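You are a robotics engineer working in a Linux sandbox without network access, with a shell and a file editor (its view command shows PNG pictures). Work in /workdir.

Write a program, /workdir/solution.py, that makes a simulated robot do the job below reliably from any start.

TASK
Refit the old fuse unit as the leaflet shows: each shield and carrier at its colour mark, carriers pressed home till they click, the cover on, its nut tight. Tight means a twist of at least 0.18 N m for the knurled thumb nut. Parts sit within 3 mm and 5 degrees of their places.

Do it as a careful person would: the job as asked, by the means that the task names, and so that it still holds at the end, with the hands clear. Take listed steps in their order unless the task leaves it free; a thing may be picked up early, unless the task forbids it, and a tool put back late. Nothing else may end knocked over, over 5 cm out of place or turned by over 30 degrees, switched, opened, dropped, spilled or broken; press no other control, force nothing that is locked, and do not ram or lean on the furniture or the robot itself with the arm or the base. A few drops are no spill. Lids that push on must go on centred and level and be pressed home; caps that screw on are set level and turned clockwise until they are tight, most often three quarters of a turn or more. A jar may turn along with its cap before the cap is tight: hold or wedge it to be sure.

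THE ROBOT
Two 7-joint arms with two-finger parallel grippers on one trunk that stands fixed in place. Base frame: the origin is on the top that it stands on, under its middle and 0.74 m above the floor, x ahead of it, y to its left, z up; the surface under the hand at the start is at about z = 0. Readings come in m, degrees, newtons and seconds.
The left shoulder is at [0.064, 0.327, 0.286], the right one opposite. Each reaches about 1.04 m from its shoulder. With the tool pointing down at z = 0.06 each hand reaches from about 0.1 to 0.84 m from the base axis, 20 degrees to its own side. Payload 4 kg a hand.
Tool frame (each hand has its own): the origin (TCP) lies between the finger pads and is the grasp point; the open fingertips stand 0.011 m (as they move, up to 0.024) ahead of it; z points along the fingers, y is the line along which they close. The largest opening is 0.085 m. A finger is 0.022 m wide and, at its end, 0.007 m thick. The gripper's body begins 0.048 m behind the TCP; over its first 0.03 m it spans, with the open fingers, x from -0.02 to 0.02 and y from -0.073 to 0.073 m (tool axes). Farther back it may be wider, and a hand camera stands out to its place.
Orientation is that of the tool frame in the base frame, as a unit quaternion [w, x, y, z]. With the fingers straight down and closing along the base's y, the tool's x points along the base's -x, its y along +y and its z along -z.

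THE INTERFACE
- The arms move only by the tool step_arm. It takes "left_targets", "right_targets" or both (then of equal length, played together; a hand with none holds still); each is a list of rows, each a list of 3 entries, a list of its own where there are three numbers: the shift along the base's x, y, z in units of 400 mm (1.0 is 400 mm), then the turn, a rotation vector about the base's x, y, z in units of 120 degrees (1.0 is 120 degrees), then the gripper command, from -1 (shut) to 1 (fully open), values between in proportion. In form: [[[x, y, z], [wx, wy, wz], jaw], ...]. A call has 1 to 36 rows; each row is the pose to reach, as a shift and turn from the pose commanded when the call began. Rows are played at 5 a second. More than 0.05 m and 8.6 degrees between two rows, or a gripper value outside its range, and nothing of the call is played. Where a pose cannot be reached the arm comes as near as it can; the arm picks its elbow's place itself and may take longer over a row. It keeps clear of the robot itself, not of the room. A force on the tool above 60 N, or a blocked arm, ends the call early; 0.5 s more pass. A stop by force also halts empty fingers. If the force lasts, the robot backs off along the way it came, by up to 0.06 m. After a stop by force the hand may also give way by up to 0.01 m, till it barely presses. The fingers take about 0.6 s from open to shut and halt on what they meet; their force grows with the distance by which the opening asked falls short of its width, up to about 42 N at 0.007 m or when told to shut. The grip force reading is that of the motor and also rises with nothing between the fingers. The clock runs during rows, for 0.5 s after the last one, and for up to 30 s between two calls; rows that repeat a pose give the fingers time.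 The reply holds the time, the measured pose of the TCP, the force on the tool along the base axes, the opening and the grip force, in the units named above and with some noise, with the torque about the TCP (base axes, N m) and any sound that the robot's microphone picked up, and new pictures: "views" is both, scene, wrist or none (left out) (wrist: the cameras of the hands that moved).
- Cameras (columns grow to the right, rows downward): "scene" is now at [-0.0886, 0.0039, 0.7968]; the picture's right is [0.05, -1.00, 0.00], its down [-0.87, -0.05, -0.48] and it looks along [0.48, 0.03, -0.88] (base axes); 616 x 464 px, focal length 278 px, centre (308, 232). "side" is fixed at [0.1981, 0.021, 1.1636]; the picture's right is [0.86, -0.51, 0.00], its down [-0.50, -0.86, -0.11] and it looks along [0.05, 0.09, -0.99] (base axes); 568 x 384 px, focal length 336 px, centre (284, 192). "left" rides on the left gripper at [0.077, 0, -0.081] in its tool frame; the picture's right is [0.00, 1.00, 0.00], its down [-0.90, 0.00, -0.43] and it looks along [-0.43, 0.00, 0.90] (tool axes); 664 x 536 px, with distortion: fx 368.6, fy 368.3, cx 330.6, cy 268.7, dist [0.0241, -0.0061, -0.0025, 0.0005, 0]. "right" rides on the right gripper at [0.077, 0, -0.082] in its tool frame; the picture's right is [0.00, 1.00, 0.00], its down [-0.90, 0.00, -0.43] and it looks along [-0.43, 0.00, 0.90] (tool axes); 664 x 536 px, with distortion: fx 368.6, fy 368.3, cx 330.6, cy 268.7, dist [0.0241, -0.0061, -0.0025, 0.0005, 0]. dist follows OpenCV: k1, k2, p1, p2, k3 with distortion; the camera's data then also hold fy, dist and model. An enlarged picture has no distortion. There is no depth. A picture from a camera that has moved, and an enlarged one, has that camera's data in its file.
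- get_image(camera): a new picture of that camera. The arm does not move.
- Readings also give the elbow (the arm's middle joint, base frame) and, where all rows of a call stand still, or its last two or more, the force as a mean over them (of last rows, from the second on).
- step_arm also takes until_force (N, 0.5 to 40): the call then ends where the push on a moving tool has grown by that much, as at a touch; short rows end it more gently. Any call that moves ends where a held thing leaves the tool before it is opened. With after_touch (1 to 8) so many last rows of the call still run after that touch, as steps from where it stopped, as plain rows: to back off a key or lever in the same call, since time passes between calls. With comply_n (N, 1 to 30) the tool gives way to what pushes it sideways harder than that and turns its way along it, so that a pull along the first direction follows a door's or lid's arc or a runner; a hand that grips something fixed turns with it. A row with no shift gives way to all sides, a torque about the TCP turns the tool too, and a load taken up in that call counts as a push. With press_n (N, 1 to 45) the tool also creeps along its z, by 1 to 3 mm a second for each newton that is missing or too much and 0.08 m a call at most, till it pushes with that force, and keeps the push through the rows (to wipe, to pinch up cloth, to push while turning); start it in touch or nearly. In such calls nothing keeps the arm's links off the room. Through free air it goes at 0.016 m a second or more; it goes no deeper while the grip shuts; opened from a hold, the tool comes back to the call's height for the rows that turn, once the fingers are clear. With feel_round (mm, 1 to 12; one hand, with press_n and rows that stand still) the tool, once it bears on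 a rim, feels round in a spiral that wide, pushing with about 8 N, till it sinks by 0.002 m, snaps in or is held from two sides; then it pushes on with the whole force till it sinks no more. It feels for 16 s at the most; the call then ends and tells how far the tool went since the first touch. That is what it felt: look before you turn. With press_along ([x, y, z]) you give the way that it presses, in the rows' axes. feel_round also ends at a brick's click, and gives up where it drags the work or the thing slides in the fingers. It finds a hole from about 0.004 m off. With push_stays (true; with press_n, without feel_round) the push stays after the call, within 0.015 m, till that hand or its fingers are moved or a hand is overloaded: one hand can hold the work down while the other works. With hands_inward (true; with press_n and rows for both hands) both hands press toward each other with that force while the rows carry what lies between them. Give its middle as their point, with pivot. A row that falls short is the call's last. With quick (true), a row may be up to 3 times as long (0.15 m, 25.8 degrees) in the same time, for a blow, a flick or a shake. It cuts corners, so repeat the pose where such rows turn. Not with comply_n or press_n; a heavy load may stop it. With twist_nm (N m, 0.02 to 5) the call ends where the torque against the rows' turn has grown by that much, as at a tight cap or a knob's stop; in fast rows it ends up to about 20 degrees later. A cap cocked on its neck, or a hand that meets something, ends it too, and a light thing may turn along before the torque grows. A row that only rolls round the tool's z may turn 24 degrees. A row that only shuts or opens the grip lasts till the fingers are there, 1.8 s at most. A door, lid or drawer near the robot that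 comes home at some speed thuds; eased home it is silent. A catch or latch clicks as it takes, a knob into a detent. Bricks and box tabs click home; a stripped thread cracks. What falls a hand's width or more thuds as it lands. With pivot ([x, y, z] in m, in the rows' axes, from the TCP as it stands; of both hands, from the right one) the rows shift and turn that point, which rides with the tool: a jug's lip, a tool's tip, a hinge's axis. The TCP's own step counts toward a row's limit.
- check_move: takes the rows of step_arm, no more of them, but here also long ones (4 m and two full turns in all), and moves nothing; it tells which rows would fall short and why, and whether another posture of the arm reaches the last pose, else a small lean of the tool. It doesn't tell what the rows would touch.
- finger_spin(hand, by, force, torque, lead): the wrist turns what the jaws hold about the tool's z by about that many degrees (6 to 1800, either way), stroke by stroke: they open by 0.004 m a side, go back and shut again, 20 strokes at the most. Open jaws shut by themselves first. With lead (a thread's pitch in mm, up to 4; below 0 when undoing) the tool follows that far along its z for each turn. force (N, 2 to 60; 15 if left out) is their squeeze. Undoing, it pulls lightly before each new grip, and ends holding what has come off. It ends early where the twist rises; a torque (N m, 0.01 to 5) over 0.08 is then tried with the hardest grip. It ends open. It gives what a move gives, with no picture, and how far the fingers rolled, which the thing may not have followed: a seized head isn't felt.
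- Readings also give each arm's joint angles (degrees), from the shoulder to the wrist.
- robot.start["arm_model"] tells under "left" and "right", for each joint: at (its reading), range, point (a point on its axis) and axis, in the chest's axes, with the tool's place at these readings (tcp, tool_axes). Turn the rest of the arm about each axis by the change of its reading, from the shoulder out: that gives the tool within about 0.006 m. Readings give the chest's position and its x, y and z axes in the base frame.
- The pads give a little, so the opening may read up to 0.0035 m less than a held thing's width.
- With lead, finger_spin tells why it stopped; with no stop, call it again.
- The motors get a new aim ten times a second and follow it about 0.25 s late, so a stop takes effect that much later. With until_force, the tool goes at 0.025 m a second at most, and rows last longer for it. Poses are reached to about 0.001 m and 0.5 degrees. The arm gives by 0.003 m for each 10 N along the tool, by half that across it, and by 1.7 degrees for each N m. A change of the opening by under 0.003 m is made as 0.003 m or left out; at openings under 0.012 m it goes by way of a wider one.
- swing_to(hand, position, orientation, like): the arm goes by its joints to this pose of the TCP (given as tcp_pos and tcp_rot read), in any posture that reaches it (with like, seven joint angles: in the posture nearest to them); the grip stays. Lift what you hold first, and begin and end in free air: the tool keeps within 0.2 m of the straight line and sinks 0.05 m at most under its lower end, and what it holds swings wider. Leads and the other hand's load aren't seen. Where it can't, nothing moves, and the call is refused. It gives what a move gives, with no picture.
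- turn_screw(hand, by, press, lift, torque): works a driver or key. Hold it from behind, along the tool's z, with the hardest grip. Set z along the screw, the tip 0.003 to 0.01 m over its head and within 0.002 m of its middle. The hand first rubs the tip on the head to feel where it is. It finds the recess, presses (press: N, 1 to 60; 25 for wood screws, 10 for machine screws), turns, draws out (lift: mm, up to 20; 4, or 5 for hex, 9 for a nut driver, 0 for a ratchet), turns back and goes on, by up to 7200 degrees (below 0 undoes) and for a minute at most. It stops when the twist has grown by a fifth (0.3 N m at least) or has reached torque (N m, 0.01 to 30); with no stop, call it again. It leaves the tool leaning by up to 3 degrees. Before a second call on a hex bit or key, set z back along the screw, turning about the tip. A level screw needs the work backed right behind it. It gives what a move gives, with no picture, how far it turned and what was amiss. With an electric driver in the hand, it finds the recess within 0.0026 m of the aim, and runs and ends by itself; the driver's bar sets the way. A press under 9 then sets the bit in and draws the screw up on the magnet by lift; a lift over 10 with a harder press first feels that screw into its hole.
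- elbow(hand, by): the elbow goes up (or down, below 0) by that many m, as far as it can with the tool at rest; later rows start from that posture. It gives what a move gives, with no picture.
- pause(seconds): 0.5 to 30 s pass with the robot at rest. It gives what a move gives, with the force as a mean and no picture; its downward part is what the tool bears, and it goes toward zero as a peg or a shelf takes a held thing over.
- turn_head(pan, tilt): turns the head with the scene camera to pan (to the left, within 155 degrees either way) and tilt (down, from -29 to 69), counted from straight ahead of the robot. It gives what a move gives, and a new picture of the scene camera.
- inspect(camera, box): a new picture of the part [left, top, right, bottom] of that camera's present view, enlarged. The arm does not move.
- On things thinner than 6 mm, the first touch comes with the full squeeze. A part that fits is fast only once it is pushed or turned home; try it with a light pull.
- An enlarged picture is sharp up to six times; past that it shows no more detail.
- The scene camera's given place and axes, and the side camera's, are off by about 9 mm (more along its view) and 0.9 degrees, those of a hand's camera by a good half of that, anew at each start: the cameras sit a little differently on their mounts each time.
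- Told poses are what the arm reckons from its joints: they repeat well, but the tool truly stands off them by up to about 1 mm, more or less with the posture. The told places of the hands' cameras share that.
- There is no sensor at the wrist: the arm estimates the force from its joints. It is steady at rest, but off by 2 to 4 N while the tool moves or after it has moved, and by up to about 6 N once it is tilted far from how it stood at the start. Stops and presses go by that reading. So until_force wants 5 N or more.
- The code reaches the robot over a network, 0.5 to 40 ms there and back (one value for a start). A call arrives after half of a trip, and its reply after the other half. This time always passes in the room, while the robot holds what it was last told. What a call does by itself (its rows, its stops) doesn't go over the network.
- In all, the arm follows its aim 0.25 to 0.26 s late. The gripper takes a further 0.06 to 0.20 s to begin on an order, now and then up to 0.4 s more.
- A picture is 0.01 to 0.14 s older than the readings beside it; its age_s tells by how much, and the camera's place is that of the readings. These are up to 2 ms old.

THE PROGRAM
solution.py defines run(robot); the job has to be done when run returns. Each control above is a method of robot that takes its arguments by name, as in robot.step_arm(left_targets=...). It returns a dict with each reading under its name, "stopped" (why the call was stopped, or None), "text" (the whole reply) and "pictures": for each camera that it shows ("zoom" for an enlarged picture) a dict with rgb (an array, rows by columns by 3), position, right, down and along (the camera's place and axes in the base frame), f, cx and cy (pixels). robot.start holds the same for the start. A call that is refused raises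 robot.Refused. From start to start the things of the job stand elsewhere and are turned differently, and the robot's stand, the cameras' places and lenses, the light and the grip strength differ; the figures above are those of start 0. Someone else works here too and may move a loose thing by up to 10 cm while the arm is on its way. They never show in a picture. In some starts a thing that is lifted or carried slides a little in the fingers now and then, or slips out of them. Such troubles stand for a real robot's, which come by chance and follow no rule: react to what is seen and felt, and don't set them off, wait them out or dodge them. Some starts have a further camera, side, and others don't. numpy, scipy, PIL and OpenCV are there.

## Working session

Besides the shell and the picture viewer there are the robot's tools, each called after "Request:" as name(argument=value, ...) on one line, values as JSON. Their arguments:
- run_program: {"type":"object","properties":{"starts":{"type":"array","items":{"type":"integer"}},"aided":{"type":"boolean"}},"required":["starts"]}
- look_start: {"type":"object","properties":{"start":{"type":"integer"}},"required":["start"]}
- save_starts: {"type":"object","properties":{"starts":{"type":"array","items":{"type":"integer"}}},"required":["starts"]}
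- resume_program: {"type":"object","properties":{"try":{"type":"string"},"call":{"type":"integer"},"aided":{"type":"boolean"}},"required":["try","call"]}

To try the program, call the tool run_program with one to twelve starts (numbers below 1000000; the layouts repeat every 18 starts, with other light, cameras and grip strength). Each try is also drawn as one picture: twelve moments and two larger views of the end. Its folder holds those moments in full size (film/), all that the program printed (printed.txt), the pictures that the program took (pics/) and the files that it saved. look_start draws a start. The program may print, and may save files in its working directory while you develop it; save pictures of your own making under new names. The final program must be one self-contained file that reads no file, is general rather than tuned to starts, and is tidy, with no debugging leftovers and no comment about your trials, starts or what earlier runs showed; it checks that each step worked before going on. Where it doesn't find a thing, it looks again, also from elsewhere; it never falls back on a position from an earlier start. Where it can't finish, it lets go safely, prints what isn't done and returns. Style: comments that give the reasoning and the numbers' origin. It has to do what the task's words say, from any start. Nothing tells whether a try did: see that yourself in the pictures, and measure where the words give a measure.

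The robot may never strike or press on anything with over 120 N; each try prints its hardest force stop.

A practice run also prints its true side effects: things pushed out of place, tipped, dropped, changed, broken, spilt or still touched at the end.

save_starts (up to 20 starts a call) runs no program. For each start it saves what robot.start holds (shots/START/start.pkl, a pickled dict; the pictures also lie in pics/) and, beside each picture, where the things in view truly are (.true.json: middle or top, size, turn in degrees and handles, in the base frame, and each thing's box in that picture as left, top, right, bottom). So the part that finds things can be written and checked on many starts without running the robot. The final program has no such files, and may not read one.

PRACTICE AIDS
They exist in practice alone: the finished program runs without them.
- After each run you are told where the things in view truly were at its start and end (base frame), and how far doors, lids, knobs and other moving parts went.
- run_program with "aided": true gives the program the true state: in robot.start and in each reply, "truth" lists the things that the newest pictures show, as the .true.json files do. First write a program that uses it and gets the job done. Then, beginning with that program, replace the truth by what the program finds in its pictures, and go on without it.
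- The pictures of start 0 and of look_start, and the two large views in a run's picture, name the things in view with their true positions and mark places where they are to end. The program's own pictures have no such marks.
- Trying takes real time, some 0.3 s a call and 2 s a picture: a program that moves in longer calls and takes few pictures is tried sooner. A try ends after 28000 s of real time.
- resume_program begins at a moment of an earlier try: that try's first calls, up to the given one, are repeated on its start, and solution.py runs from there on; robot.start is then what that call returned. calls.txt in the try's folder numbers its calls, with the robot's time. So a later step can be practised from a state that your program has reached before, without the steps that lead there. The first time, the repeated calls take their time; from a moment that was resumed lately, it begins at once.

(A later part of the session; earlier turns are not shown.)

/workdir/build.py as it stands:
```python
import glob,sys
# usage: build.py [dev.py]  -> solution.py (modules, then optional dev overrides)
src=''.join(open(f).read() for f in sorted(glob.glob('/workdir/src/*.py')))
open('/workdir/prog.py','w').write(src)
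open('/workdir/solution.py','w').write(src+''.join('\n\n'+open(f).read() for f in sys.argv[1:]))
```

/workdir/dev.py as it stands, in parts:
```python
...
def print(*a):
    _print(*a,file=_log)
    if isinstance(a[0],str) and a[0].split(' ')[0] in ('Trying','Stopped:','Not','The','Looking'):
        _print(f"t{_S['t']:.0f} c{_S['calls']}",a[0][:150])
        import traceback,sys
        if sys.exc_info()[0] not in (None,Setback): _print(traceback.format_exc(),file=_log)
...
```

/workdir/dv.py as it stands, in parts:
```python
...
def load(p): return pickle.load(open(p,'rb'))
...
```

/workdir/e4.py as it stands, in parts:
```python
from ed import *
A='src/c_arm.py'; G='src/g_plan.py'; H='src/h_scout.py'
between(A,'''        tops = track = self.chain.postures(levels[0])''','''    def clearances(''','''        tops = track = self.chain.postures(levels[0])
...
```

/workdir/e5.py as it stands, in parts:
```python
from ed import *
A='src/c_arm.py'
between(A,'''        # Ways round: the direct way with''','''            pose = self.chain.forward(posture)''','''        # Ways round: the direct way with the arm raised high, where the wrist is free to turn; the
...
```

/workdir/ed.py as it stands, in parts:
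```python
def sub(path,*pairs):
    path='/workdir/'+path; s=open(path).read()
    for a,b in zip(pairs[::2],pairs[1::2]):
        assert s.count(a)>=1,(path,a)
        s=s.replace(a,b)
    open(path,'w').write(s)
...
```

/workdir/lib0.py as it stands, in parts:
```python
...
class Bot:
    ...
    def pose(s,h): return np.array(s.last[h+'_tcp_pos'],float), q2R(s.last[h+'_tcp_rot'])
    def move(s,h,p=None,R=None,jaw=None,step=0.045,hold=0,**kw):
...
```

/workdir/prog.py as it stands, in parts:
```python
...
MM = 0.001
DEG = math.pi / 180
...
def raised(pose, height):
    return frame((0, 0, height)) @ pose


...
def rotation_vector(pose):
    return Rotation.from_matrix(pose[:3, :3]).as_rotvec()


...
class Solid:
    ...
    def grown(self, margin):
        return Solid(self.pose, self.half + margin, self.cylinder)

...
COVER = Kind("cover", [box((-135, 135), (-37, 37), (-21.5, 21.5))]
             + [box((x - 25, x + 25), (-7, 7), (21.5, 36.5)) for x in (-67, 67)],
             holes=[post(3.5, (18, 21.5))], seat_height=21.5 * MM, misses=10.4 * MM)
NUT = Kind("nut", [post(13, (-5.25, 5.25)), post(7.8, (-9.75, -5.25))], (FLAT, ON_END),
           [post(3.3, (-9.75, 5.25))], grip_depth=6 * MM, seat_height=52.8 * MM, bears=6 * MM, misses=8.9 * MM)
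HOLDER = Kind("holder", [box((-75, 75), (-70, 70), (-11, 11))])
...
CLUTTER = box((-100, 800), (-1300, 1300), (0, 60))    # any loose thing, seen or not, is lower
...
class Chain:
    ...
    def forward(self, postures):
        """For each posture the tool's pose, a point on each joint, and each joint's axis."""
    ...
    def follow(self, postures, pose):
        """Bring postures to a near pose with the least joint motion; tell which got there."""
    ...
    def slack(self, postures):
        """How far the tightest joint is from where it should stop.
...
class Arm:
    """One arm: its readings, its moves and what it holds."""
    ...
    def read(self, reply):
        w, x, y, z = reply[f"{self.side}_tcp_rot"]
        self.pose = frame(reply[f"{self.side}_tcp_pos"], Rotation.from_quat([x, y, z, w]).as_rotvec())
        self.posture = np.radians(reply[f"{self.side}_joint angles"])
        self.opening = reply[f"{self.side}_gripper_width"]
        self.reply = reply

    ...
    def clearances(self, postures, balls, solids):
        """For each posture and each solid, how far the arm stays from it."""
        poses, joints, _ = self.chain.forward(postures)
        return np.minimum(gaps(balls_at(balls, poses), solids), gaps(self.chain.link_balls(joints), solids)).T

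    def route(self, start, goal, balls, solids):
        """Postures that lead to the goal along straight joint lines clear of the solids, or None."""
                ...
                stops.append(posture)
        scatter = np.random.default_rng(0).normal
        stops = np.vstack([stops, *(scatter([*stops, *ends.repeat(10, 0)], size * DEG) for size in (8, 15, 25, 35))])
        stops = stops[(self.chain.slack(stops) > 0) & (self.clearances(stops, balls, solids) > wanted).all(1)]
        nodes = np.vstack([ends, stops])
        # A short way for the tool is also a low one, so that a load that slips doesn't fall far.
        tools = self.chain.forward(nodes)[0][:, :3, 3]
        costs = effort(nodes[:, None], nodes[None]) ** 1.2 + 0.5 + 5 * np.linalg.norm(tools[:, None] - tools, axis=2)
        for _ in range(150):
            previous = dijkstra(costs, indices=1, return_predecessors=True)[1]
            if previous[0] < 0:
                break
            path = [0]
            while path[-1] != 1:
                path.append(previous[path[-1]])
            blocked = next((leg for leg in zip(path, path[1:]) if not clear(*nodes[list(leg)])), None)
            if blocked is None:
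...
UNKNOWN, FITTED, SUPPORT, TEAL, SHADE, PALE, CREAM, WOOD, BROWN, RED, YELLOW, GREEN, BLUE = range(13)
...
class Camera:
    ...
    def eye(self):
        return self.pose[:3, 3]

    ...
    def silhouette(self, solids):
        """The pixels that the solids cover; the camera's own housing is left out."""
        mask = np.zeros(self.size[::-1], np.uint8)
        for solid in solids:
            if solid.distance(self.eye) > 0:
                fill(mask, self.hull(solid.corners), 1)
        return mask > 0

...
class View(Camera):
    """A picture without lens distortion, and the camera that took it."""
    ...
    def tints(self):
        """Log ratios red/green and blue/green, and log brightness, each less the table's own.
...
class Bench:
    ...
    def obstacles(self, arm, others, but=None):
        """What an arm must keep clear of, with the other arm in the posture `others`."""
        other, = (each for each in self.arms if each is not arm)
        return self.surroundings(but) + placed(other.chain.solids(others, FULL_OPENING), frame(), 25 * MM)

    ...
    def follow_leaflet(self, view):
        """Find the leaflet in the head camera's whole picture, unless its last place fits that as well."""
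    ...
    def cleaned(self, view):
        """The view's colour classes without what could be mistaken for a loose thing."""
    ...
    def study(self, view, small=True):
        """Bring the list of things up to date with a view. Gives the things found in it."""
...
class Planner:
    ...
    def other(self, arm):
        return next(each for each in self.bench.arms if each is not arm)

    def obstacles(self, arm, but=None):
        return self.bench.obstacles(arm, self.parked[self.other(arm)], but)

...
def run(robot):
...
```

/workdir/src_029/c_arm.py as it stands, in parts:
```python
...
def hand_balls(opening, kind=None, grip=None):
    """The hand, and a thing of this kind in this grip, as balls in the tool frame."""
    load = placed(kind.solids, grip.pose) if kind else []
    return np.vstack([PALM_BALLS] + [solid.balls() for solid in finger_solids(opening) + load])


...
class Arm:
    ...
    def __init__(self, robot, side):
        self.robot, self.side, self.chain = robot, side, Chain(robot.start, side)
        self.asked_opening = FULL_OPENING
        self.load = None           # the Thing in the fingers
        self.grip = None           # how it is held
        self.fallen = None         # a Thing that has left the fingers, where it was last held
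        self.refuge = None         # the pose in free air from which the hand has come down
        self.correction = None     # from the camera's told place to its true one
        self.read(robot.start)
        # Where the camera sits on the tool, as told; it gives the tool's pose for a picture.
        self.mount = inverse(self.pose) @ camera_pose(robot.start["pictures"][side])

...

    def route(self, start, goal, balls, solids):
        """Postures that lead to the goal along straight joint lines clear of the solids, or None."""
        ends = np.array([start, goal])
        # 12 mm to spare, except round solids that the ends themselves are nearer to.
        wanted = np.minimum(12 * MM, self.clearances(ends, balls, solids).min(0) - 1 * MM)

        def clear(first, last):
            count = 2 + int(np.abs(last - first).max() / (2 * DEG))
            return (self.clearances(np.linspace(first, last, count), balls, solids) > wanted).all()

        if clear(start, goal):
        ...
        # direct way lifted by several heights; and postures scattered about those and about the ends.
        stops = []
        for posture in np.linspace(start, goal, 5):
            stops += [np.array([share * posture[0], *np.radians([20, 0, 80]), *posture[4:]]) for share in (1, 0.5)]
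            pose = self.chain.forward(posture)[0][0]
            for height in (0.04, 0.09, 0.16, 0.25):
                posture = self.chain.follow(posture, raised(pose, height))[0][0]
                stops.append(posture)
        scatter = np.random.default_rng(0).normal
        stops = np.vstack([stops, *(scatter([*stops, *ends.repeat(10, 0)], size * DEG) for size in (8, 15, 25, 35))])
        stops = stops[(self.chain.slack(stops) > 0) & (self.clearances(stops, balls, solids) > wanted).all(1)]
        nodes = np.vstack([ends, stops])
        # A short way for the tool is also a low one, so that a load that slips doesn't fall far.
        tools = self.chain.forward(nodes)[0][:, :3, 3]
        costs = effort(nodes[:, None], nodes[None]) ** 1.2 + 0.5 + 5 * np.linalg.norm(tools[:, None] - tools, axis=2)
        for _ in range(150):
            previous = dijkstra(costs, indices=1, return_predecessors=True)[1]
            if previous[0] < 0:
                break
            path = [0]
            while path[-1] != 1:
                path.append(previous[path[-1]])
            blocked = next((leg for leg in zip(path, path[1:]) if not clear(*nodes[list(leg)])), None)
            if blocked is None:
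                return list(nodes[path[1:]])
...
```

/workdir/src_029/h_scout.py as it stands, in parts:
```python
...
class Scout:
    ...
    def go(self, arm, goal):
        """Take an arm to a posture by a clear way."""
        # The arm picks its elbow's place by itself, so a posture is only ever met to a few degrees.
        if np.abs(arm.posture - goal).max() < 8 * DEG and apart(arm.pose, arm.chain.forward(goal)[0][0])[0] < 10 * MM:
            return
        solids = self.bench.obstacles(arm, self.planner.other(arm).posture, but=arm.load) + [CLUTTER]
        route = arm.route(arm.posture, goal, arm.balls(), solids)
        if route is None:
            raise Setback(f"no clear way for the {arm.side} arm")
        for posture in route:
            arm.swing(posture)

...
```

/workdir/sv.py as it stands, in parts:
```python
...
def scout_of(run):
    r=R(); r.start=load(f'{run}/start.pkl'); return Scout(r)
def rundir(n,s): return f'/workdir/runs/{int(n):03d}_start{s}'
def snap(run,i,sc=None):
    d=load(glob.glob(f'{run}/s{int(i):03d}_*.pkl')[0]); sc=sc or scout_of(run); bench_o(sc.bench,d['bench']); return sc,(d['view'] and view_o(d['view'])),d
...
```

```bash
cd /workdir && cat src/g_plan.py && cat src/b_models.py
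```

```text
# ---------------------------------------------------------------------------- planning

RISE = 80 * MM       # the hand comes down to a part or a seat, and leaves it, over this height
SPARES = (22 * MM, 14 * MM, 8 * MM)    # how much wider than a part the fingers open, the best first
HALF_TURN = yawed(math.pi)


@dataclass(eq=False)
class Grip:
    """A way to hold a part."""
    pose: np.ndarray     # of the part, in the tool frame
    width: float         # between the pads
    lean: float          # of the hand, as the part is taken
    by_ends: bool        # along its y, as it must be held to be fitted
    flaw: float          # 0 for a deep grip on its middle, about 1 for each way in which it is not


@dataclass(eq=False)
class Pick:
    """A way for an arm to get at a part."""
    arm: Arm
    grip: Grip
    opening: float       # of the fingers as they come down
    lift: np.ndarray     # from the grip's place to where the hand comes from and goes back to
    postures: np.ndarray  # that the arm may have there


@dataclass(eq=False)
class Move:
    """A part's way from where it lies to a seat or to a free spot."""
    pick: Pick
    start: np.ndarray    # the posture over the part
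    goal: np.ndarray     # the part's pose when it is let go
    end: np.ndarray      # the posture over the goal
    cost: float
    final: bool = False  # the goal is its seat


def turns_left(kind, pose):
    """How many quarter turns a part needs to stand upright."""
    up = pose[2, 2]
    return 0 if up > 0.7 or (kind.reversible and up < -0.7) else 2 if up < -0.7 else 1


def grips_of(thing, solids, leans):
    """Ways to hold a part as it lies among solids: by two opposite upright faces, the hand leaning sideways."""
    kind = thing.kind
    vertical = np.argmax(np.abs(thing.pose[2, :3]))
    up = np.eye(3)[vertical] * np.sign(thing.pose[2, vertical])
    closings = [np.eye(3)[axis] for axis in range(3) if axis != vertical and kind.half[axis] < 38 * MM]
    if kind is NUT:
        # The nut is taken across any level diameter; on its rim it has only one.
        up = up if vertical == 2 else normed(thing.pose[2, :3] * [1, 1, 0])
        closings = [np.append(way, 0) for way in circle(12)[:6]] if vertical == 2 else [np.cross(up, UP)]
    floor = (kind.corners @ up).min()
    for closing, lean, camera_side in itertools.product(closings, leans, (1, -1)):
        side, angle = np.cross(up, closing) * (1 if lean >= 0 else -1), abs(lean) * DEG
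        width = 2 * (kind.half[0] if kind is NUT else np.abs(closing) @ kind.half)
        approach = side * math.sin(angle) - up * math.cos(angle)
        across = side * math.cos(angle) + up * math.sin(angle)
        # The pad's lowest corner stays 3.5 mm over the ground. As the hand leans, that corner
        # moves in under the part's middle, so that the pad keeps covering the face.
        depth = min(-floor - 3.5 * MM, kind.grip_depth + 8 * MM * math.sin(2 * angle))
        # Where that is tight, as between a carrier's blades, a grip higher up or off the middle may do.
        variants = list(itertools.product(np.array([0, 5.5, -5.5, -9]) * MM, (False, True)))
        corners = [(offset - PAD_HALF_WIDTH * math.cos(2 * angle)) * side - (depth / 2 - 1 * MM if high else depth) * up
                   for offset, high in variants]
        tools = np.array([frame_of(corner + PAD_HALF_WIDTH * across - tip_reach(width) * approach,
                                   camera_side * across, approach) for corner in corners])
        fingers = balls_at(hand_balls(width + SPARES[-1]), thing.pose @ tools)
        clear = gaps(fingers, solids + thing.solids()).min(0) > CLEAR
        if kind is NUT:
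            # Being round, it touches the pads along a line only; they must reach to that line's middle.
            middles = inverse(tools)[:, :3, 3]
            clear &= (np.abs(middles[:, 0]) < PAD_HALF_WIDTH + 0.5 * MM) & (middles[:, 2] < tip_reach(width))
        for tool, (offset, high) in itertools.compress(zip(tools, variants), clear):
            flaw = abs(offset) / (5.5 * MM) + 0.65 * high
            yield Grip(inverse(tool), width, angle, kind is NUT or closing[1] == 1, flaw)


class Planner:
    """Chooses the arm, the grip and the postures for a part's next move."""

    def __init__(self, bench):
        self.bench = bench
        self.failed = []     # arms, and tool poses in which they came to grief
        # An idle arm waits out at its own side, where it hides least from the head camera.
        self.parked = {}
        for arm in bench.arms:
            outward = np.sign(arm.chain.shoulder[1])
            postures = arm.chain.postures(frame_of((0.07, outward * 0.7, 0.34), (0, outward, 0), -UP))
            self.parked[arm] = postures[np.argmin(np.abs(postures).sum(1))]

    def other(self, arm):
        return next(each for each in self.bench.arms if each is not arm)

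    def obstacles(self, arm, but=None):
        return self.bench.obstacles(arm, self.parked[self.other(arm)], but)

    def delay(self, arm, postures):
        """The effort to bring an arm to postures, with that of parking the other arm first."""
        other = self.other(arm)
        return effort(arm.posture, postures) + effort(other.posture, self.parked[other])

    def shuns(self, arm, tool):
        return any(each is arm and np.less(apart(pose, tool), (8 * MM, 6 * DEG)).all() for each, pose in self.failed)

    def picks(self, thing, grip):
        """For each arm that can take a part in this grip, how; with the fingers as wide as there is room."""
        tool = thing.pose @ inverse(grip.pose)
        # Under an overhang, such as the mast's bracket, a part comes out slantwise from off the table.
        slant = -normed(tool[:3, 2] * [1, 1, 0]) * (grip.lean > 0 and thing.kind.lowest(thing.pose) < 2 * MM)
        lifts = [RISE * UP] + [RISE * (UP + 0.7 * slant)] * bool(slant.any())
        for arm in self.bench.arms:
            if self.shuns(arm, tool):
                continue
            solids, loaded = self.obstacles(arm, but=thing), hand_balls(grip.width, thing.kind, grip)
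            for lift, spare in itertools.product(lifts, SPARES):
                opening = min(grip.width + spare, FULL_OPENING)
                postures = arm.reach(tool, lift, hand_balls(opening), solids + thing.solids())
                way_out = np.array([frame(share * lift) @ tool for share in (0.4, 0.7, 1)])
                if len(postures) and gaps(balls_at(loaded, way_out), solids).min() > CLEAR:
                    yield Pick(arm, grip, opening, lift, postures)
                    break

    def grips(self, thing, leans=range(-70, 71, 10)):
        return grips_of(thing, self.bench.surroundings(but=thing), leans)

    def move_to(self, thing, pick, goal, final=False):
        """The cheapest move that lowers a part so taken to a goal and lets it go there, or None."""
        arm, grip = pick.arm, pick.grip
        solids = self.obstacles(arm, but=thing)
        if final:
            # The fingertips go right down to the unit's face, so the unit itself doesn't count.
            solids = [solid for solid in solids if solid.corners[:, 2].max() > FACE_HEIGHT + 10 * MM]
        else:
            # There is a choice of spots, so take one with room to spare.
            solids = [solid if solid is TABLE else solid.grown(15 * MM) for solid in solids]
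        opened = hand_balls(min(grip.width + SPARES[-1], FULL_OPENING))
        tool = goal @ inverse(grip.pose)
        ends = arm.reach(tool, RISE * UP, opened, solids)
        if not len(ends) or self.shuns(arm, tool):
            return None
        costs = self.delay(arm, pick.postures)[:, None] + effort(pick.postures[:, None], ends[None])
        start, end = np.unravel_index(np.argmin(costs), costs.shape)
        return Move(pick, pick.postures[start], goal, ends[end],
                    costs.min() - 60 * (pick.opening - grip.width), final)

    def passable(self, thing, move):
        arm, grip = move.pick.arm, move.pick.grip
        balls = hand_balls(grip.width, thing.kind, grip)
        return arm.route(move.start, move.end, balls, self.obstacles(arm, but=thing) + [CLUTTER]) is not None

    def direct(self, thing, seat):
        """The cheapest move straight to the seat, or None."""
        if turns_left(thing.kind, thing.pose):
            return None
        # A part fits either way round, and a reversible one either way up.
        seat = seat @ OVER if thing.pose[2, 2] < 0 else seat
        grips = sorted((grip for grip in self.grips(thing, (0,)) if grip.by_ends and grip.flaw <= 1),
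                       key=lambda grip: grip.flaw)
        for _, alike in itertools.groupby(grips, lambda grip: grip.flaw):
            moves = [self.move_to(thing, pick, goal, True) for grip in alike
                     for pick in self.picks(thing, grip) for goal in (seat, seat @ HALF_TURN)]
            for move in sorted(filter(None, moves), key=lambda move: move.cost):
                if self.passable(thing, move):
                    return move
        return None

    @staticmethod
    def stances(kind, grip):
        """The ways in which a part held so can be stood on the table, by a turn about the closing line.

        Gives the hand's lean for each, and the part's rotation.
        """
        # One of the part's axes that is square to the closing line must then be level or upright.
        across, _, along = grip.pose[:3, 2 if abs(grip.pose[1, 2]) < 0.7 else 0]
        least = math.atan2(across, along) % (math.pi / 2)
        for lean in (least, least - math.pi / 2):
            stance = kind.resting(frame(turn=(0, math.pi - lean, 0)) @ grip.pose, 0, 0, 0)
            lowest = (balls_at(hand_balls(grip.width), (stance @ inverse(grip.pose))[None])[0] @ [0, 0, 1, -1]).min()
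            if abs(lean) < 71 * DEG and lowest > CLEAR:
                yield abs(lean), stance

    def leads_on(self, thing, pose, seat):
        """Whether a part, in this pose, could go straight to its seat, or else be turned toward upright."""
        present, thing.pose = thing.pose, pose
        left = turns_left(thing.kind, pose)
        try:
            if not left:
                return self.direct(thing, seat) is not None
            return any(turns_left(thing.kind, stance) < left and any(self.picks(thing, grip))
                       for grip in self.grips(thing, (-60, -50, -40, 40, 50, 60))
                       for _, stance in self.stances(thing.kind, grip))
        finally:
            thing.pose = present

    def set_aside(self, thing, pick, stance, seat, fussy=True):
        """A move that stands a part, so turned, on a free spot; if fussy, one from which it can go on."""
        arm = pick.arm
        spots, room = self.bench.free_spots(np.linalg.norm(thing.kind.half[:2]) + 25 * MM)

        def awkward(points, each):
            """How far places lie outside the ring, 0.28 to 0.62 m from its foot, that suits an arm."""
            span = np.linalg.norm((points - each.chain.shoulder)[..., :2], axis=-1)
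            return np.maximum(np.abs(span - 0.45) - 0.17, 0)

        taker = min((arm, self.other(arm)), key=lambda each: max(awkward(seat[:3, 3], each), 0.05))
        # Best is a spot on the way, with room round it, that suits both arms and is well before the mast.
        # A part that has still to be turned needs more room, for a hand that leans.
        wanted = 0.11 + 0.04 * turns_left(thing.kind, stance)
        costs = (np.linalg.norm(spots - thing.place, axis=1) + np.linalg.norm(spots - seat[:3, 3], axis=1) / 2
                 + 5 * np.maximum(wanted - room, 0) + 4 * awkward(spots, arm) + 10 * awkward(spots, taker)
                 + 5 * np.maximum(0.16 - spots[:, 0], 0))
        blocked = 0
        for _ in range(min(8, len(spots))):
            spot = spots[np.argmin(costs)]
            # If this spot won't do, nor will its neighbours.
            costs[np.linalg.norm(spots - spot, axis=1) < 0.07] += 10
            moves = [self.move_to(thing, pick, thing.kind.resting(yawed(yaw * DEG) @ stance, *spot[:2], 0))
                     for yaw in range(0, 360, 30)]
            for move in sorted(filter(None, moves), key=lambda move: move.cost)[:4]:
                if not fussy or self.leads_on(thing, move.goal, seat):
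                    if self.passable(thing, move):
                        return move
                    blocked += 1
                    if blocked > 1:    # then the trouble lies at the start
                        return None
        return None

    def staging(self, thing, seat):
        """A move to a free spot that leaves the part as nearly upright as can be."""
        options = []
        for grip in self.grips(thing):
            # The less the hand leans the better, and with its camera up, where it sees the part well.
            camera_low = (thing.pose @ inverse(grip.pose))[2, 0] < -0.1
            drawbacks = grip.flaw + 0.5 * (not grip.by_ends) + 0.3 * camera_low
            options += [(turns_left(thing.kind, stance), max(grip.lean, lean) + drawbacks, grip, stance)
                        for lean, stance in self.stances(thing.kind, grip)]
        failures = [0, 0, 0]
        for left, _, grip, stance in sorted(options, key=lambda option: option[:2]):
            if left <= turns_left(thing.kind, thing.pose) and failures[left] < 6:
                for pick in sorted(self.picks(thing, grip), key=lambda pick: self.delay(pick.arm, pick.postures).min()):
                    move = self.set_aside(thing, pick, stance, seat)
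                    if move:
                        return move
                    failures[left] += 1
        return None

    def next_move(self, thing, seat):
        move = self.direct(thing, seat) or self.staging(thing, seat)
        if move is None:
            # Rather than give up, doubt the sighting, and try again what has failed.
            thing.match = 0.0
            self.failed.clear()
            raise Setback(f"no way to take the {thing}")
        return move

    def way_down(self, arm, seat):
        """A move that stands a hand's load on any free spot, or None."""
        grip = arm.grip
        thing = replace(arm.load, pose=arm.pose @ grip.pose)
        pick = Pick(arm, grip, grip.width, RISE * UP, arm.posture[None])
        ways = sorted(self.stances(thing.kind, grip), key=lambda way: (turns_left(thing.kind, way[1]), way[0]))
        for _, stance in ways:
            move = self.set_aside(thing, pick, stance, seat, fussy=False)
            if move:
                return move
        return None

    def spinning_postures(self, arm, place):
        """Postures over a place with the tool upright, the elbow up and the last joint near its middle."""
        solids = [solid for solid in self.obstacles(arm) if solid.corners[:, 2].max() > place[2]]
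        postures = np.vstack([arm.reach(frame_of(place, (*way, 0), -UP), RISE * UP, hand_balls(FULL_OPENING), solids)
                              for way in circle(12)])
        elbows = arm.chain.forward(postures)[1][:, 3, 2]
        # Turning the tool clockwise lowers the last joint's angle by about two thirds as much.
        return postures[np.argsort(np.abs(postures[:, 6] - 40 * DEG) - 10 * elbows)]

    def viewpoint(self, arm, target, distance, yaw, lean=0.0):
        """Postures in which the hand's camera sees a target from so far, above the fingers.

        Yaw is the camera's side of the hand. The target shows 14 degrees off the tool's axis,
        in the middle of the part of the picture that the fingers leave free.
        """
        tool = frame_of(target, (math.cos(yaw), math.sin(yaw), 0), -UP) @ frame(turn=(0, lean, 0))
        ahead = arm.mount[:3, 3] + distance * np.array([-math.sin(14 * DEG), 0, math.cos(14 * DEG)])
        solids = placed(self.obstacles(arm) + [CLUTTER], frame(), 10 * MM)
        return arm.reach(tool @ frame(-ahead), np.zeros(3), arm.balls(), solids)


# ---------------------------------------------------------------------------- shapes
# Sizes are in millimetres and were measured in calibrated pictures and by touch.

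# A point on an edge: its direction, the normals of the two faces that meet there, the way
# to its darker side if that is known, whether it shows even when both faces are in view,
# and the radius to which it is rounded.
EDGE = np.dtype([("point", float, 3), ("along", float, 3), ("faces", float, (2, 3)),
                 ("dark", float, 3), ("crease", bool), ("rounding", float)])


def edge(start, end, faces, dark=(0, 0, 0), crease=True, rounding=0.0):
    """Points along one edge, clear of its corners; long edges get them more thinly."""
    length = np.linalg.norm(end - start)
    count = max(1, round(2.5 * math.sqrt(length / MM)) - 3)
    shares = np.arange(1, count + 1)[:, None] / (count + 1)
    points = np.zeros(count, EDGE)
    points["point"], points["along"] = start + shares * (end - start), (end - start) / length
    points["faces"], points["dark"], points["crease"], points["rounding"] = faces, dark, crease, rounding
    return points


def moved_edges(edges, pose):
    edges = edges.copy()
    for name in ("point", "along", "faces", "dark"):
        edges[name] = edges[name] @ pose[:3, :3].T
    edges["point"] += pose[:3, 3]
    return edges


def solid_edges(solid, rounding=0.0):
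    """A solid's edges. The points of a rounded edge lie on the axis of its rounding."""
    low, high = np.split(solid.grown(-rounding).corners, 2)
    axis = solid.pose[:3, 2]
    sides = normed(np.cross(np.roll(low, -1, 0) - low, axis))
    return np.concatenate([edge(start, end, (sides[i - 1], face), crease=sharp and not rounding, rounding=rounding)
                           for i in range(len(low)) for start, end, face, sharp in (
                               (low[i - 1], low[i], -axis, True), (high[i - 1], high[i], axis, True),
                               (low[i], high[i], sides[i], not solid.cylinder))])


def patch_edges(solid, face=1):
    """The rim of a hole or of a printed patch on a solid's top (1) or bottom (-1): dark inside."""
    rim = np.split(solid.corners, 2)[face > 0]
    axis = solid.pose[:3, 2]
    return np.concatenate([edge(start, end, (face * axis,) * 2, normed(np.cross(axis, end - start)))
                           for start, end in zip(np.roll(rim, 1, 0), rim)])


# The ways in which a box can lie.
FLAT, OVER = frame(), frame(turn=(0, math.pi, 0))
ON_SIDE, ON_END = frame(turn=(0, math.pi / 2, 0)), frame(turn=(math.pi / 2, 0, 0))


@dataclass(eq=False)
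class Kind:
    """A kind of loose thing. Its z is up when it is fitted, and it is gripped along its y."""
    name: str
    solids: list                 # its body first, round the origin
    rests: tuple = (FLAT,)       # the ways in which it can lie
    holes: list = field(default_factory=list)
    rounding: float = 0.0        # of its body's edges
    reversible: bool = False     # the same when turned over
    grip_depth: float = 0.0      # how far the fingertips go below the body's middle
    seat_height: float = 0.0     # of the body's middle over the unit's face, when fitted
    bears: float = 0.0           # how high over its seat it rests when it has just been put in
    misses: float = 0.0          # and how high if it has missed its way in

    @cached_property
    def edges(self):
        return np.concatenate([solid_edges(self.solids[0], self.rounding), *map(solid_edges, self.solids[1:])]
                              + [patch_edges(hole, face) for hole in self.holes for face in (1, -1)])

    @cached_property
    def cores(self):
        """Its solids, shrunk so that they hide its far edges and not its near ones."""
        return [solid.grown(-0.4 * MM - (solid is self.solids[0]) * self.rounding / 2) for solid in self.solids]

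    @cached_property
    def corners(self):
        return np.vstack([solid.corners for solid in self.solids])

    @property
    def half(self):
        return self.solids[0].half

    def lowest(self, pose):
        return carried(pose, self.corners)[:, 2].min()

    def resting(self, turn, x, y, level):
        """The pose of such a thing when it stands turned like this on a surface at this level."""
        pose = frame((x, y, 0))
        pose[:3, :3] = turn[:3, :3]
        return raised(pose, level - self.lowest(pose))


BLADE_SPOTS = (-15, 15)
SHIELD = Kind("shield", [box((-13, 13), (-26, 26), (-6, 6))], (FLAT, ON_SIDE, ON_END),
              [box((-5.5, 5.5), (y - 1.75, y + 1.75), (-6, 6)) for y in BLADE_SPOTS], 1.3 * MM, reversible=True,
              grip_depth=1.3 * MM, seat_height=2 * MM, misses=4 * MM)
CARRIER = Kind("carrier", [box((-11, 11), (-24, 24), (-13, 13))]
               + [box((-5, 5), (y - 1.3, y + 1.3), (-31, -13)) for y in BLADE_SPOTS],
               (FLAT, ON_SIDE, OVER, ON_END), rounding=2.1 * MM,
               grip_depth=6 * MM, seat_height=21 * MM, bears=6 * MM, misses=18 * MM)
COVER = Kind("cover", [box((-135, 135), (-37, 37), (-21.5, 21.5))]
             + [box((x - 25, x + 25), (-7, 7), (21.5, 36.5)) for x in (-67, 67)],
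             holes=[post(3.5, (18, 21.5))], seat_height=21.5 * MM, misses=10.4 * MM)
NUT = Kind("nut", [post(13, (-5.25, 5.25)), post(7.8, (-9.75, -5.25))], (FLAT, ON_END),
           [post(3.3, (-9.75, 5.25))], grip_depth=6 * MM, seat_height=52.8 * MM, bears=6 * MM, misses=8.9 * MM)
HOLDER = Kind("holder", [box((-75, 75), (-70, 70), (-11, 11))])


def name_of(kind, colour):
    return f"{colour} {kind.name}".strip()


@dataclass(eq=False)
class Thing:
    """A loose thing as it was last seen."""
    kind: Kind
    colour: str
    pose: np.ndarray
    match: float = 0.0           # how well the picture bore it out, from 0 to 1
    grain: float = MM            # the size of a pixel on it
    seated: bool = False
    shades: tuple = ()           # of a white or grey part: how white each view found it

    def __str__(self):
        return name_of(self.kind, self.colour)

    @property
    def place(self):
        return self.pose[:3, 3]

    @property
    def trust(self):
        return self.match / math.sqrt(self.grain)

    def solids(self, margin=0.0):
        return placed(self.kind.solids, self.pose, margin)

    def add_shades(self, shades):
        """A shadow can make white look grey, so all views of a pale part have a say."""
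        self.shades += shades
        if self.shades:
            self.colour = "white" if np.mean(self.shades) > 0 else "grey"


# The unit. Its frame stands on its face at the foot of the stud, x toward the main switch.
FACE_HEIGHT = 42 * MM
WAYS = (-108, -66, -24, 24, 66, 108)
CASE = box((-154, 204.5), (-61.5, 47.5), (-30, 0))
BOARD = box((-172, 222), (-77, 63), (-42, -30))
SWITCH = box((155, 195), (-30, 30), (0, 12))
LEVER = box((164, 186), (-24, 0), (12, 28))
STUD = post(2.75, (0, 51))
RIBS = [box((-132, 132), (side * 37.5, side * 41), (0, 3)) for side in (-1, 1)]
MARKS = [box((x - 18.5, x + 18.5), (-52.5, -41.6), (0.2, 0.2)) for x in WAYS]
POCKETS = [box((x - 13.5, x + 13.5), (-26.5, 26.5), (-4, 0)) for x in WAYS]
SLOTS = [box((x - 6, x + 6), (y - 2.4, y + 2.4), (-4, -4)) for x in WAYS for y in BLADE_SPOTS]
UNIT_SOLIDS = [CASE, BOARD, SWITCH, LEVER, STUD, *RIBS]
UNIT_EDGES = np.concatenate([patch_edges(patch) for patch in MARKS + POCKETS + SLOTS])

# The leaflet leans on its stand like a tent, 420 wide, 193 deep and 265 high. Its frame stands on
# the middle of its front foot, x away from the robot.
LEAFLET_HALF_WIDTH = 210
LEAFLET_SOLIDS = [box((-2, 2), (-LEAFLET_HALF_WIDTH, LEAFLET_HALF_WIDTH), (0, math.hypot(run, 265)))
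                  .at(frame((foot * MM, 0, 0), (0, math.atan2(run, 265), 0)))
                  for foot, run in ((0, 125), (193, -68))]

# The robot's own mast: foot, ball joint, bracket, pole and head.
MAST = [post(51, (0, 36)), post(36, (36, 90)), box((-130, 74), (-24, 24), (82, 108)),
        rod((0.02, 0, 0.1), (-0.13, 0, 0.75), 0.025), box((-200, -30), (-90, 90), (720, 880))]
TABLE = box((-100, 800), (-1300, 1300), (-100, 0))
WALL = box((765, 900), (-1500, 1500), (0, 1500))
CLUTTER = box((-100, 800), (-1300, 1300), (0, 60))    # any loose thing, seen or not, is lower
```

```bash
cd /workdir && export OMP_NUM_THREADS=1 OPENBLAS_NUM_THREADS=1 && python3 build.py && cat sv.py && cat > t30.py <<'E'
from sv import *
import time, prog
sc,v,d=snap(rundir(30,45),37); b=sc.bench; p=sc.planner
st=load('runs/031_start45/state.pkl'); pic=load('runs/031_start45/scene.pkl')['pictures']['scene']
for a in b.arms: a.read(st)
V=View(pic,d['head']); b.follow_leaflet(V); b.study(V,small=False)
arm=b.arms[1]
S=b.obstacles(arm,p.parked[p.other(arm)])+[CLUTTER]
print('leaflet',(b.leaflet[:3,3]*1e3).round(), np.degrees(rotation_vector(b.leaflet)).round())
print('pose',arm.pose.round(2)); print('joints',(arm.chain.forward(arm.posture)[1][0]*1e3).round())
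print('parked',np.degrees(p.parked[arm]).round())
n=[0]; orig=prog.dijkstra
def dj(*a,**k):
    n[0]+=1; r=orig(*a,**k); n.append((len(a[0]),r[1][0])); return r
prog.dijkstra=dj
r=arm.route(arm.posture,p.parked[arm],arm.balls(),S); print(r,n[0],n[-1])
balls=arm.balls()
def worst(q):
    C=arm.clearances(np.atleast_2d(q),balls,S)[0]; i=np.argmin(C); return round(C[i]*1e3),(S[i].pose[:3,3]*1e3).round()
q=arm.posture; pose=arm.pose
for h in np.arange(.02,.4,.03):
    q,ok=arm.chain.follow(np.atleast_2d(q),raised(pose,h)); q=q[0]; print(round(h,2),ok,np.degrees(q).round(),worst(q),np.degrees(arm.chain.slack(q)).round())
E
python3 t30.py
```

```text
# offline: load snapshots
from dv import *
exec(open('/workdir/snap.py').read())
import os
class R: Refused=KeyError
def scout_of(run):
    r=R(); r.start=load(f'{run}/start.pkl'); return Scout(r)
def rundir(n,s): return f'/workdir/runs/{int(n):03d}_start{s}'
def snap(run,i,sc=None):
    d=load(glob.glob(f'{run}/s{int(i):03d}_*.pkl')[0]); sc=sc or scout_of(run); bench_o(sc.bench,d['bench']); return sc,(d['view'] and view_o(d['view'])),d
def lie(t):
    z=t.pose[2,:3]; i=np.argmax(np.abs(z)); return 'SEF'[i] if i<2 or z[2]>0 else 'O'
def short(t): return f"{t.colour[:1]+t.colour[-1:]}.{t.kind.name[:2]}{lie(t)}({t.place[0]*1e3:.0f},{t.place[1]*1e3:.0f},{t.place[2]*1e3:.0f}|{t.match:.2f})"
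def wire(im,v,solids,col=(255,0,255),k=1):
    for s in solids:
        c=s.corners; n=len(c)//2
        if (((c-v.eye)@v.pose[:3,2])<0.01).any(): continue
        p=np.rint(((v.pixels(c)+.5)*k-.5)*8).astype(int)
        for i in range(n):
            for a,b in ((i,(i+1)%n),(n+i,n+(i+1)%n))+(((i,n+i),) if n==4 else ()): cv2.line(im,tuple(map(int,p[a])),tuple(map(int,p[b])),col,1,cv2.LINE_AA,3)
def show(sc,v,things):
    im=bgr(v)
    for t in things: wire(im,v,t.solids())
    return im
if __name__=='__main__':
    run=rundir(sys.argv[1],sys.argv[2]); ims=[]
    for i in sys.argv[3:]:
        sc,v,d=snap(run,i); c=sc.bench.cleaned(v); f=sc.bench.study(v,**d.get('k',{})); print(i,' '.join(map(short,f))); ims+=[show(sc,v,f),cls(c)]
    sheet(ims,4 if len(ims)>2 else 2,sc=0.7 if len(ims)>2 else 1)
leaflet [523. 129.   6.] [ 1. -0. 10.]
pose [[ 0.88 -0.    0.48  0.41]
 [ 0.   -1.   -0.    0.18]
 [ 0.48  0.   -0.88  0.1 ]
 [ 0.    0.    0.    1.  ]]
joints [[  60. -330.  158.]
 [  64. -333.  286.]
 [ 170. -208.  419.]
 [ 264.  -78.  554.]
 [ 262.   94.  435.]
 [ 264.  181.  374.]
 [ 345.  181.  228.]]
parked [-89.   8.   0.  91.  -0.  80.  -1.]
None 150 (134, np.int32(39))
0.02 [ True] [  52.   49.  -30.   81. -119.  -61.   74.] (32, array([295., 275.,  67.])) 52.0
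0.05 [ True] [  51.   47.  -32.   79. -121.  -64.   77.] (38, array([288., 249.,  27.])) 49.0
0.08 [ True] [  51.   45.  -33.   77. -123.  -66.   80.] (31, array([282., 100.,  62.])) 47.0
0.11 [ True] [  50.   43.  -34.   75. -125.  -70.   83.] (38, array([ 60., 330., 100.])) 43.0
0.14 [ True] [  50.   42.  -35.   72. -126.  -73.   86.] (49, array([ 60., 330., 100.])) 40.0
0.17 [ True] [  50.   40.  -36.   69. -128.  -76.   89.] (57, array([  60., -330.,  268.])) 37.0
0.2 [ True] [  51.   39.  -36.   65. -129.  -80.   92.] (57, array([  60., -330.,  268.])) 33.0
0.23 [ True] [  51.   39.  -36.   60. -129.  -84.   95.] (58, array([  60., -330.,  268.])) 29.0
0.26 [ True] [  52.   38.  -37.   55. -130.  -88.   99.] (33, array([  60., -330.,  268.])) 25.0
0.29 [ True] [  53.   38.  -36.   49. -130.  -92.  102.] (36, array([  60., -330.,  268.])) 21.0
0.32 [ True] [  55.   39.  -36.   42. -129.  -97.  106.] (40, array([  60., -330.,  268.])) 16.0
0.35 [ True] [  58.   40.  -35.   33. -128. -102.  111.] (44, array([  60., -330.,  268.])) 11.0
0.38 [ True] [  62.   42.  -33.   21. -125. -108.  117.] (49, array([  60., -330.,  268.])) 5.0
```

```bash
cd /workdir && export OMP_NUM_THREADS=1 OPENBLAS_NUM_THREADS=1 && cat > t31.py <<'E'
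from sv import *
import time, prog, inspect, textwrap
src=textwrap.dedent(inspect.getsource(prog.Arm.route)).replace('range(150)','range(10000)')
exec(src,prog.__dict__); prog.Arm.route=prog.route
sc,v,d=snap(rundir(30,45),37); b=sc.bench; p=sc.planner
st=load('runs/031_start45/state.pkl'); pic=load('runs/031_start45/scene.pkl')['pictures']['scene']
for a in b.arms: a.read(st)
V=View(pic,d['head']); b.follow_leaflet(V); b.study(V,small=False)
arm=b.arms[1]
S=b.obstacles(arm,p.parked[p.other(arm)])+[CLUTTER]
n=[0]; orig=prog.dijkstra
def dj(*a,**k):
    n[0]+=1; r=orig(*a,**k); return r
prog.dijkstra=dj
for s in range(6):
    g=np.random.default_rng(s); q=arm.posture+g.normal(0,.5*DEG,7)*(s>0); t0=time.time(); n[0]=0
    r=arm.route(q,p.parked[arm],arm.balls(),S); print(r and [np.degrees(x).round().tolist() for x in r],n[0],round(time.time()-t0,1))
E
python3 t31.py; cat t25.py
```

```text
[[62.0, 39.0, -30.0, 84.0, -123.0, -73.0, 74.0], [-84.0, -10.0, -16.0, 112.0, 4.0, 82.0, -2.0], [-89.0, 8.0, 0.0, 91.0, -0.0, 80.0, -1.0]] 173 1.4
[[62.0, 40.0, -30.0, 83.0, -123.0, -73.0, 74.0], [-84.0, -10.0, -16.0, 112.0, 4.0, 82.0, -2.0], [-89.0, 8.0, 0.0, 91.0, -0.0, 80.0, -1.0]] 174 1.4
[[62.0, 39.0, -31.0, 82.0, -122.0, -73.0, 74.0], [-84.0, -10.0, -16.0, 112.0, 4.0, 82.0, -2.0], [-89.0, 8.0, 0.0, 91.0, -0.0, 80.0, -1.0]] 177 1.5
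[[63.0, 38.0, -30.0, 83.0, -123.0, -74.0, 73.0], [-84.0, -10.0, -16.0, 112.0, 4.0, 82.0, -2.0], [-89.0, 8.0, 0.0, 91.0, -0.0, 80.0, -1.0]] 221 1.8
[[61.0, 39.0, -30.0, 84.0, -124.0, -74.0, 74.0], [-84.0, -10.0, -16.0, 112.0, 4.0, 82.0, -2.0], [-89.0, 8.0, 0.0, 91.0, -0.0, 80.0, -1.0]] 173 1.4
[[61.0, 39.0, -31.0, 84.0, -123.0, -73.0, 74.0], [-84.0, -10.0, -16.0, 112.0, 4.0, 82.0, -2.0], [-89.0, 8.0, 0.0, 91.0, -0.0, 80.0, -1.0]] 177 1.5
from sv import *
import time
# t25.py run start snap kind colour : route diagnostics
sc,v,d=snap(rundir(sys.argv[1],sys.argv[2]),sys.argv[3]); p=sc.planner; b=sc.bench
K={k.name:k for k in (SHIELD,CARRIER,COVER,NUT)}[sys.argv[4]]; col=sys.argv[5] if len(sys.argv)>5 else ''
a=load(sorted(glob.glob(rundir(sys.argv[1],sys.argv[2])+'/s*_advance.pkl'))[0])
t=b.known(K,col); seat=b.unit@frame((WAYS[a['colours'].index(col)]*MM if col else 0,0,K.seat_height))
m=p.next_move(t,seat); arm=m.pick.arm; arm.opening=m.pick.opening
print(arm.side,np.degrees(arm.posture).round(),np.degrees(m.start).round(),(arm.pose[:3,3]*1e3).round(),(arm.chain.forward(m.start)[0][0][:3,3]*1e3).round())
S=b.obstacles(arm,p.parked[p.other(arm)])+[CLUTTER]
C=arm.clearances(np.array([arm.posture,m.start]),arm.balls(),S)
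for r in C:
    for i in np.argsort(r)[:3]: print(round(r[i]*1e3,1),(S[i].pose[:3,3]*1e3).round(),(S[i].half*1e3).round(),end=' | ')
    print()
L=np.linspace(arm.posture,m.start,21); C=arm.clearances(L,arm.balls(),S); print((C.min(1)*1e3).round(),C.argmin(1))
t0=time.time(); r=arm.route(arm.posture,m.start,arm.balls(),S); print(r and [np.degrees(q).round() for q in r],time.time()-t0)
```

```bash
cd /workdir && export OMP_NUM_THREADS=1 OPENBLAS_NUM_THREADS=1 && cat ed.py && python3 - <<'E'
from ed import *
sub('src/c_arm.py','''        self.correction = None     # from the camera's told place to its true one
''','''        self.correction = None     # from the camera's told place to its true one
        self.random = np.random.default_rng(0)
''','''    def route(self, start, goal, balls, solids):
        """Postures that lead to the goal along straight joint lines clear of the solids, or None."""
''','''    def route(self, start, goal, balls, solids, tries):
        """Postures that lead to the goal along straight joint lines clear of the solids.

        The shortest ways are tried first; after so many tries it gives None.
        """
''','''        scatter = np.random.default_rng(0).normal
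''','''        scatter = self.random.normal
''','''        for _ in range(150):
            previous''','''        for _ in range(tries):
            previous''')
sub('src/g_plan.py','''        arm, grip = move.pick.arm, move.pick.grip
        balls = hand_balls(grip.width, thing.kind, grip)
        return arm.route(move.start, move.end, balls, self.obstacles(arm, but=thing) + [CLUTTER]) is not None
''','''        """Whether a way for a move is soon found; if not, another move is the better choice."""
        arm, grip = move.pick.arm, move.pick.grip
        balls, solids = hand_balls(grip.width, thing.kind, grip), self.obstacles(arm, but=thing) + [CLUTTER]
        return arm.route(move.start, move.end, balls, solids, tries=150) is not None
''')
sub('src/h_scout.py','''        route = arm.route(arm.posture, goal, arm.balls(), solids)
        if route is None:
''','''        # An arm must also get out of a tight corner, so the search is long, and is begun anew if it fails.
        routes = (arm.route(arm.posture, goal, arm.balls(), solids, tries=1000) for _ in range(3))
        route = next(filter(None, routes), None)
        if route is None:
''')
E
python3 build.py; cat t13.py; cat pe.py; python3 t13.py 30:45:147 30:45:148
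```

```text
def sub(path,*pairs):
    path='/workdir/'+path; s=open(path).read()
    for a,b in zip(pairs[::2],pairs[1::2]):
        assert s.count(a)>=1,(path,a)
        s=s.replace(a,b)
    open(path,'w').write(s)
def between(path,a,b,new):
    path='/workdir/'+path; s=open(path).read(); i=s.index(a); k=s.index(b,i) if b else len(s)
    open(path,'w').write(s[:i]+new+s[k:])
from sv import *
import prog
# t13.py run:start:snap : prints the guesses of explain_blob
G=explain_blob.__globals__
bp,ft=G['best_pose'],G['fit_thing']
def ft2(view,kind,pose,*a,**k):
    r=ft(view,kind,pose,*a,**k)
    if kind not in (HOLDER,COVER): print('    fit',short(Thing(kind,'',r[0],r[1])),'score',[round(s) for s,p in L if p is pose])
    return r
L=[]
def bp2(*a):
    r=bp(*a); L.append(r); return r
G['best_pose'],G['fit_thing']=bp2,ft2
ims=[]
for a in sys.argv[1:]:
    r,s,i=a.split(':'); sc,v,d=snap(rundir(r,s),i); c=sc.bench.cleaned(v)
    f=sc.bench.study(v); print(a,' '.join(map(short,f))); ims+=[show(sc,v,f),cls(c)]
sheet(ims,4 if len(ims)>2 else 2,sc=0.7 if len(ims)>2 else 1)
# perception regression over study snapshots with truth: pe.py tag runs...
from sv import *
from multiprocessing import Pool
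NAME={'shield':'fuse shield','carrier':'fuse carrier','nut':'knurled thumb nut'}
def one(run):
    sc=scout_of(run); out=[]
    for f in sorted(glob.glob(f'{run}/s*_study.pkl')):
        i=int(os.path.basename(f)[1:4]); _,v,d=snap(run,i,sc)
        if not d['truth']: continue
        for t in sc.bench.study(v):
            if t.kind.name not in NAME: continue
            c=carried(t.pose,(t.kind.corners.min(0)+t.kind.corners.max(0))/2)
            e=min([np.linalg.norm(c-np.array(x['centre'])) for x in d['truth'] if x['name']==NAME[t.kind.name]],default=1)
            out.append((run[-11:].strip('/'),i,v.eye[2]>0.7,short(t),t.match,e*1e3))
    return out
if __name__=='__main__':
    runs=[r for n in sys.argv[2:] for r in sorted(glob.glob(f'/workdir/runs/{int(n):03d}_start*'))]
    R=sum(Pool(int(os.environ.get('J',4))).map(one,runs,1),[]); pickle.dump(R,open(f'pe_{sys.argv[1]}.pkl','wb'))
    for head,lim in ((False,5),(True,9)):
        A=[r for r in R if r[2]==head]; B=[r for r in A if r[5]>lim]
        print('head' if head else 'hand',len(A),'bad',len(B),'bad with match>0.5:',sum(r[4]>0.5 for r in B),'mean match of good',round(np.mean([r[4] for r in A if r[5]<=lim]),3))
        if os.environ.get('V'):
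            for r in B:
                if r[4]>0.5: print('   ',r[0],r[1],r[3],round(r[5],1))
    fit .nuF(271,-234,10|1.00) score [360]
    fit .nuE(269,-232,13|0.58) score [298]
    fit .shE(263,-229,26|0.45) score [258]
    fit .caE(260,-227,24|0.28) score [118]
30:45:147 .hoF(327,-90,10|0.99) .nuF(271,-234,10|1.00)
    fit .nuF(271,-234,10|1.00) score [346]
    fit .nuE(269,-232,13|0.53) score [294]
    fit .shE(263,-230,26|0.48) score [252]
    fit .caE(260,-227,24|0.25) score [112]
30:45:148 .hoF(327,-90,9|0.97) .nuF(271,-234,10|1.00)
```

View /workdir/v/a.png

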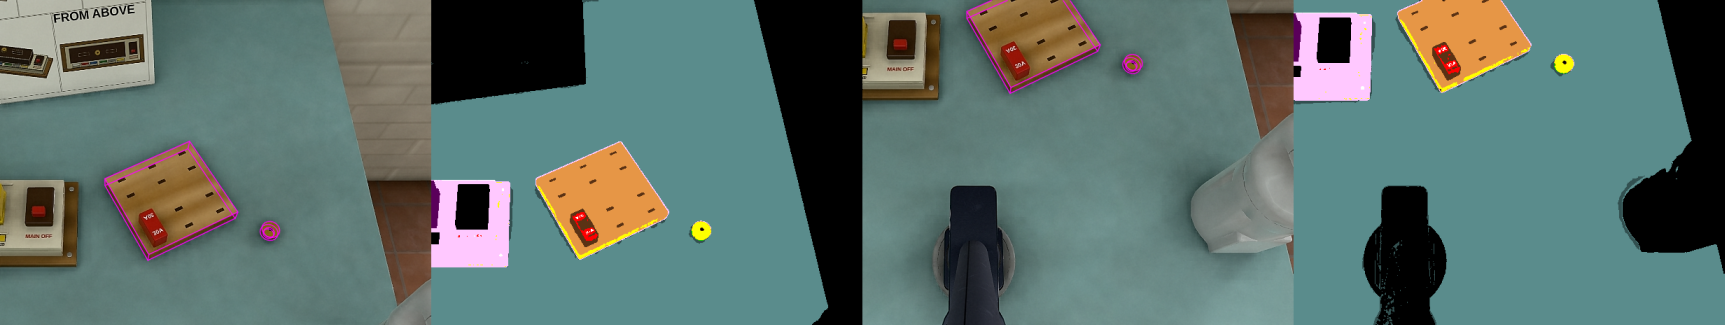

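```bash
cd /workdir && export OMP_NUM_THREADS=1 OPENBLAS_NUM_THREADS=1 && nproc && cat snap.py | head -60 && cat > t32.py <<'E'
# tints of red parts, cover, holder, nut, yellow over many views -> t32.pkl
from sv import *
from multiprocessing import Pool
def one(run):
    sc=scout_of(run); out=[]
    fs=sorted(glob.glob(f'{run}/s*_study.pkl'))
    for f in fs[:40]:
        i=int(os.path.basename(f)[1:4]); _,v,d=snap(run,i,sc)
        if not d.get('k',{}).get('small',True): continue
        b=sc.bench; c=b.cleaned(v)
        for t in b.things:
            if t.match<0.6 and not t.seated: continue
            name=t.kind.name if t.kind in (COVER,HOLDER,NUT) else t.colour if t.colour in('red','yellow') else None
            if not name: continue
            m=v.silhouette([t.solids()[0].grown(-2.5*MM)])&(c!=UNKNOWN)&~v.table
            for o in b.things:
                if o is not t and o.kind is not HOLDER: m&=~v.silhouette(o.solids(4*MM))
            if m.sum()<80: continue
            px=v.tints[m]; px=px[np.random.default_rng(0).choice(len(px),80)]
            out.append((run[-11:].strip('/'),i,v.eye[2]>0.7,name,px,v.image[m].mean(0)))
    return out
if __name__=='__main__':
    runs=[r for n in sys.argv[1:] for r in sorted(glob.glob(f'/workdir/runs/{int(n):03d}_start*'))]
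    R=sum(Pool(4).map(one,runs,1),[]); pickle.dump(R,open('t32.pkl','wb')); print(len(R))
E
time python3 t32.py 20 21 27 28 30
```

```text
1
# ---- dev only: snapshots of the program's state
import pickle as _pk, time as _tm
_KINDS={k.name:k for k in (SHIELD,CARRIER,COVER,NUT,HOLDER)}
def _thing_d(t): return (t.kind.name,t.colour,t.pose.copy(),t.match,t.grain,t.seated,t.shades)
def _thing_o(d): return Thing(_KINDS[d[0]],*d[1:])
def bench_d(b):
    return dict(unit=b.unit,leaflet=b.leaflet,things=[_thing_d(t) for t in b.things],table=np.packbits(b.table),bare=np.packbits(b.bare),
      arms=[dict(pose=a.pose,posture=a.posture,opening=a.opening,asked_opening=a.asked_opening,correction=a.correction,mount=a.mount,
                 load=a.load and _thing_d(a.load),grip=a.grip and dict(a.grip.__dict__),extra={k:getattr(a,k) for k in ('unit',) if hasattr(a,k)}) for a in b.arms])
def bench_o(b,d):
    b.unit,b.leaflet,b.things=d['unit'],d['leaflet'],[_thing_o(t) for t in d['things']]
    for k in ('table','bare'): setattr(b,k,np.unpackbits(d[k])[:b.bare.size].reshape(b.bare.shape)>0)
    for a,x in zip(b.arms,d['arms']):
        a.__dict__.update({k:v for k,v in x.items() if k not in('load','grip','extra')}); a.__dict__.update(x['extra'])
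        a.load=x['load'] and _thing_o(x['load']); a.grip=x['grip'] and Grip(**{'flaw':0,**x['grip']})
def view_d(v): return dict(png=cv2.imencode('.png',np.clip(np.rint(v.image),0,255).astype(np.uint8),[cv2.IMWRITE_PNG_COMPRESSION,1])[1],told=v.told,pose=v.pose,lens=v.lens)
def view_o(d):
    v=View.__new__(View); v.image=cv2.imdecode(d['png'],1).astype(np.float32); v.told,v.pose,v.lens=d['told'],d['pose'],d['lens']; v.size=v.image.shape[1::-1]; return v
1652
real	0m50.224s
user	1m31.147s
sys	0m5.299s
```

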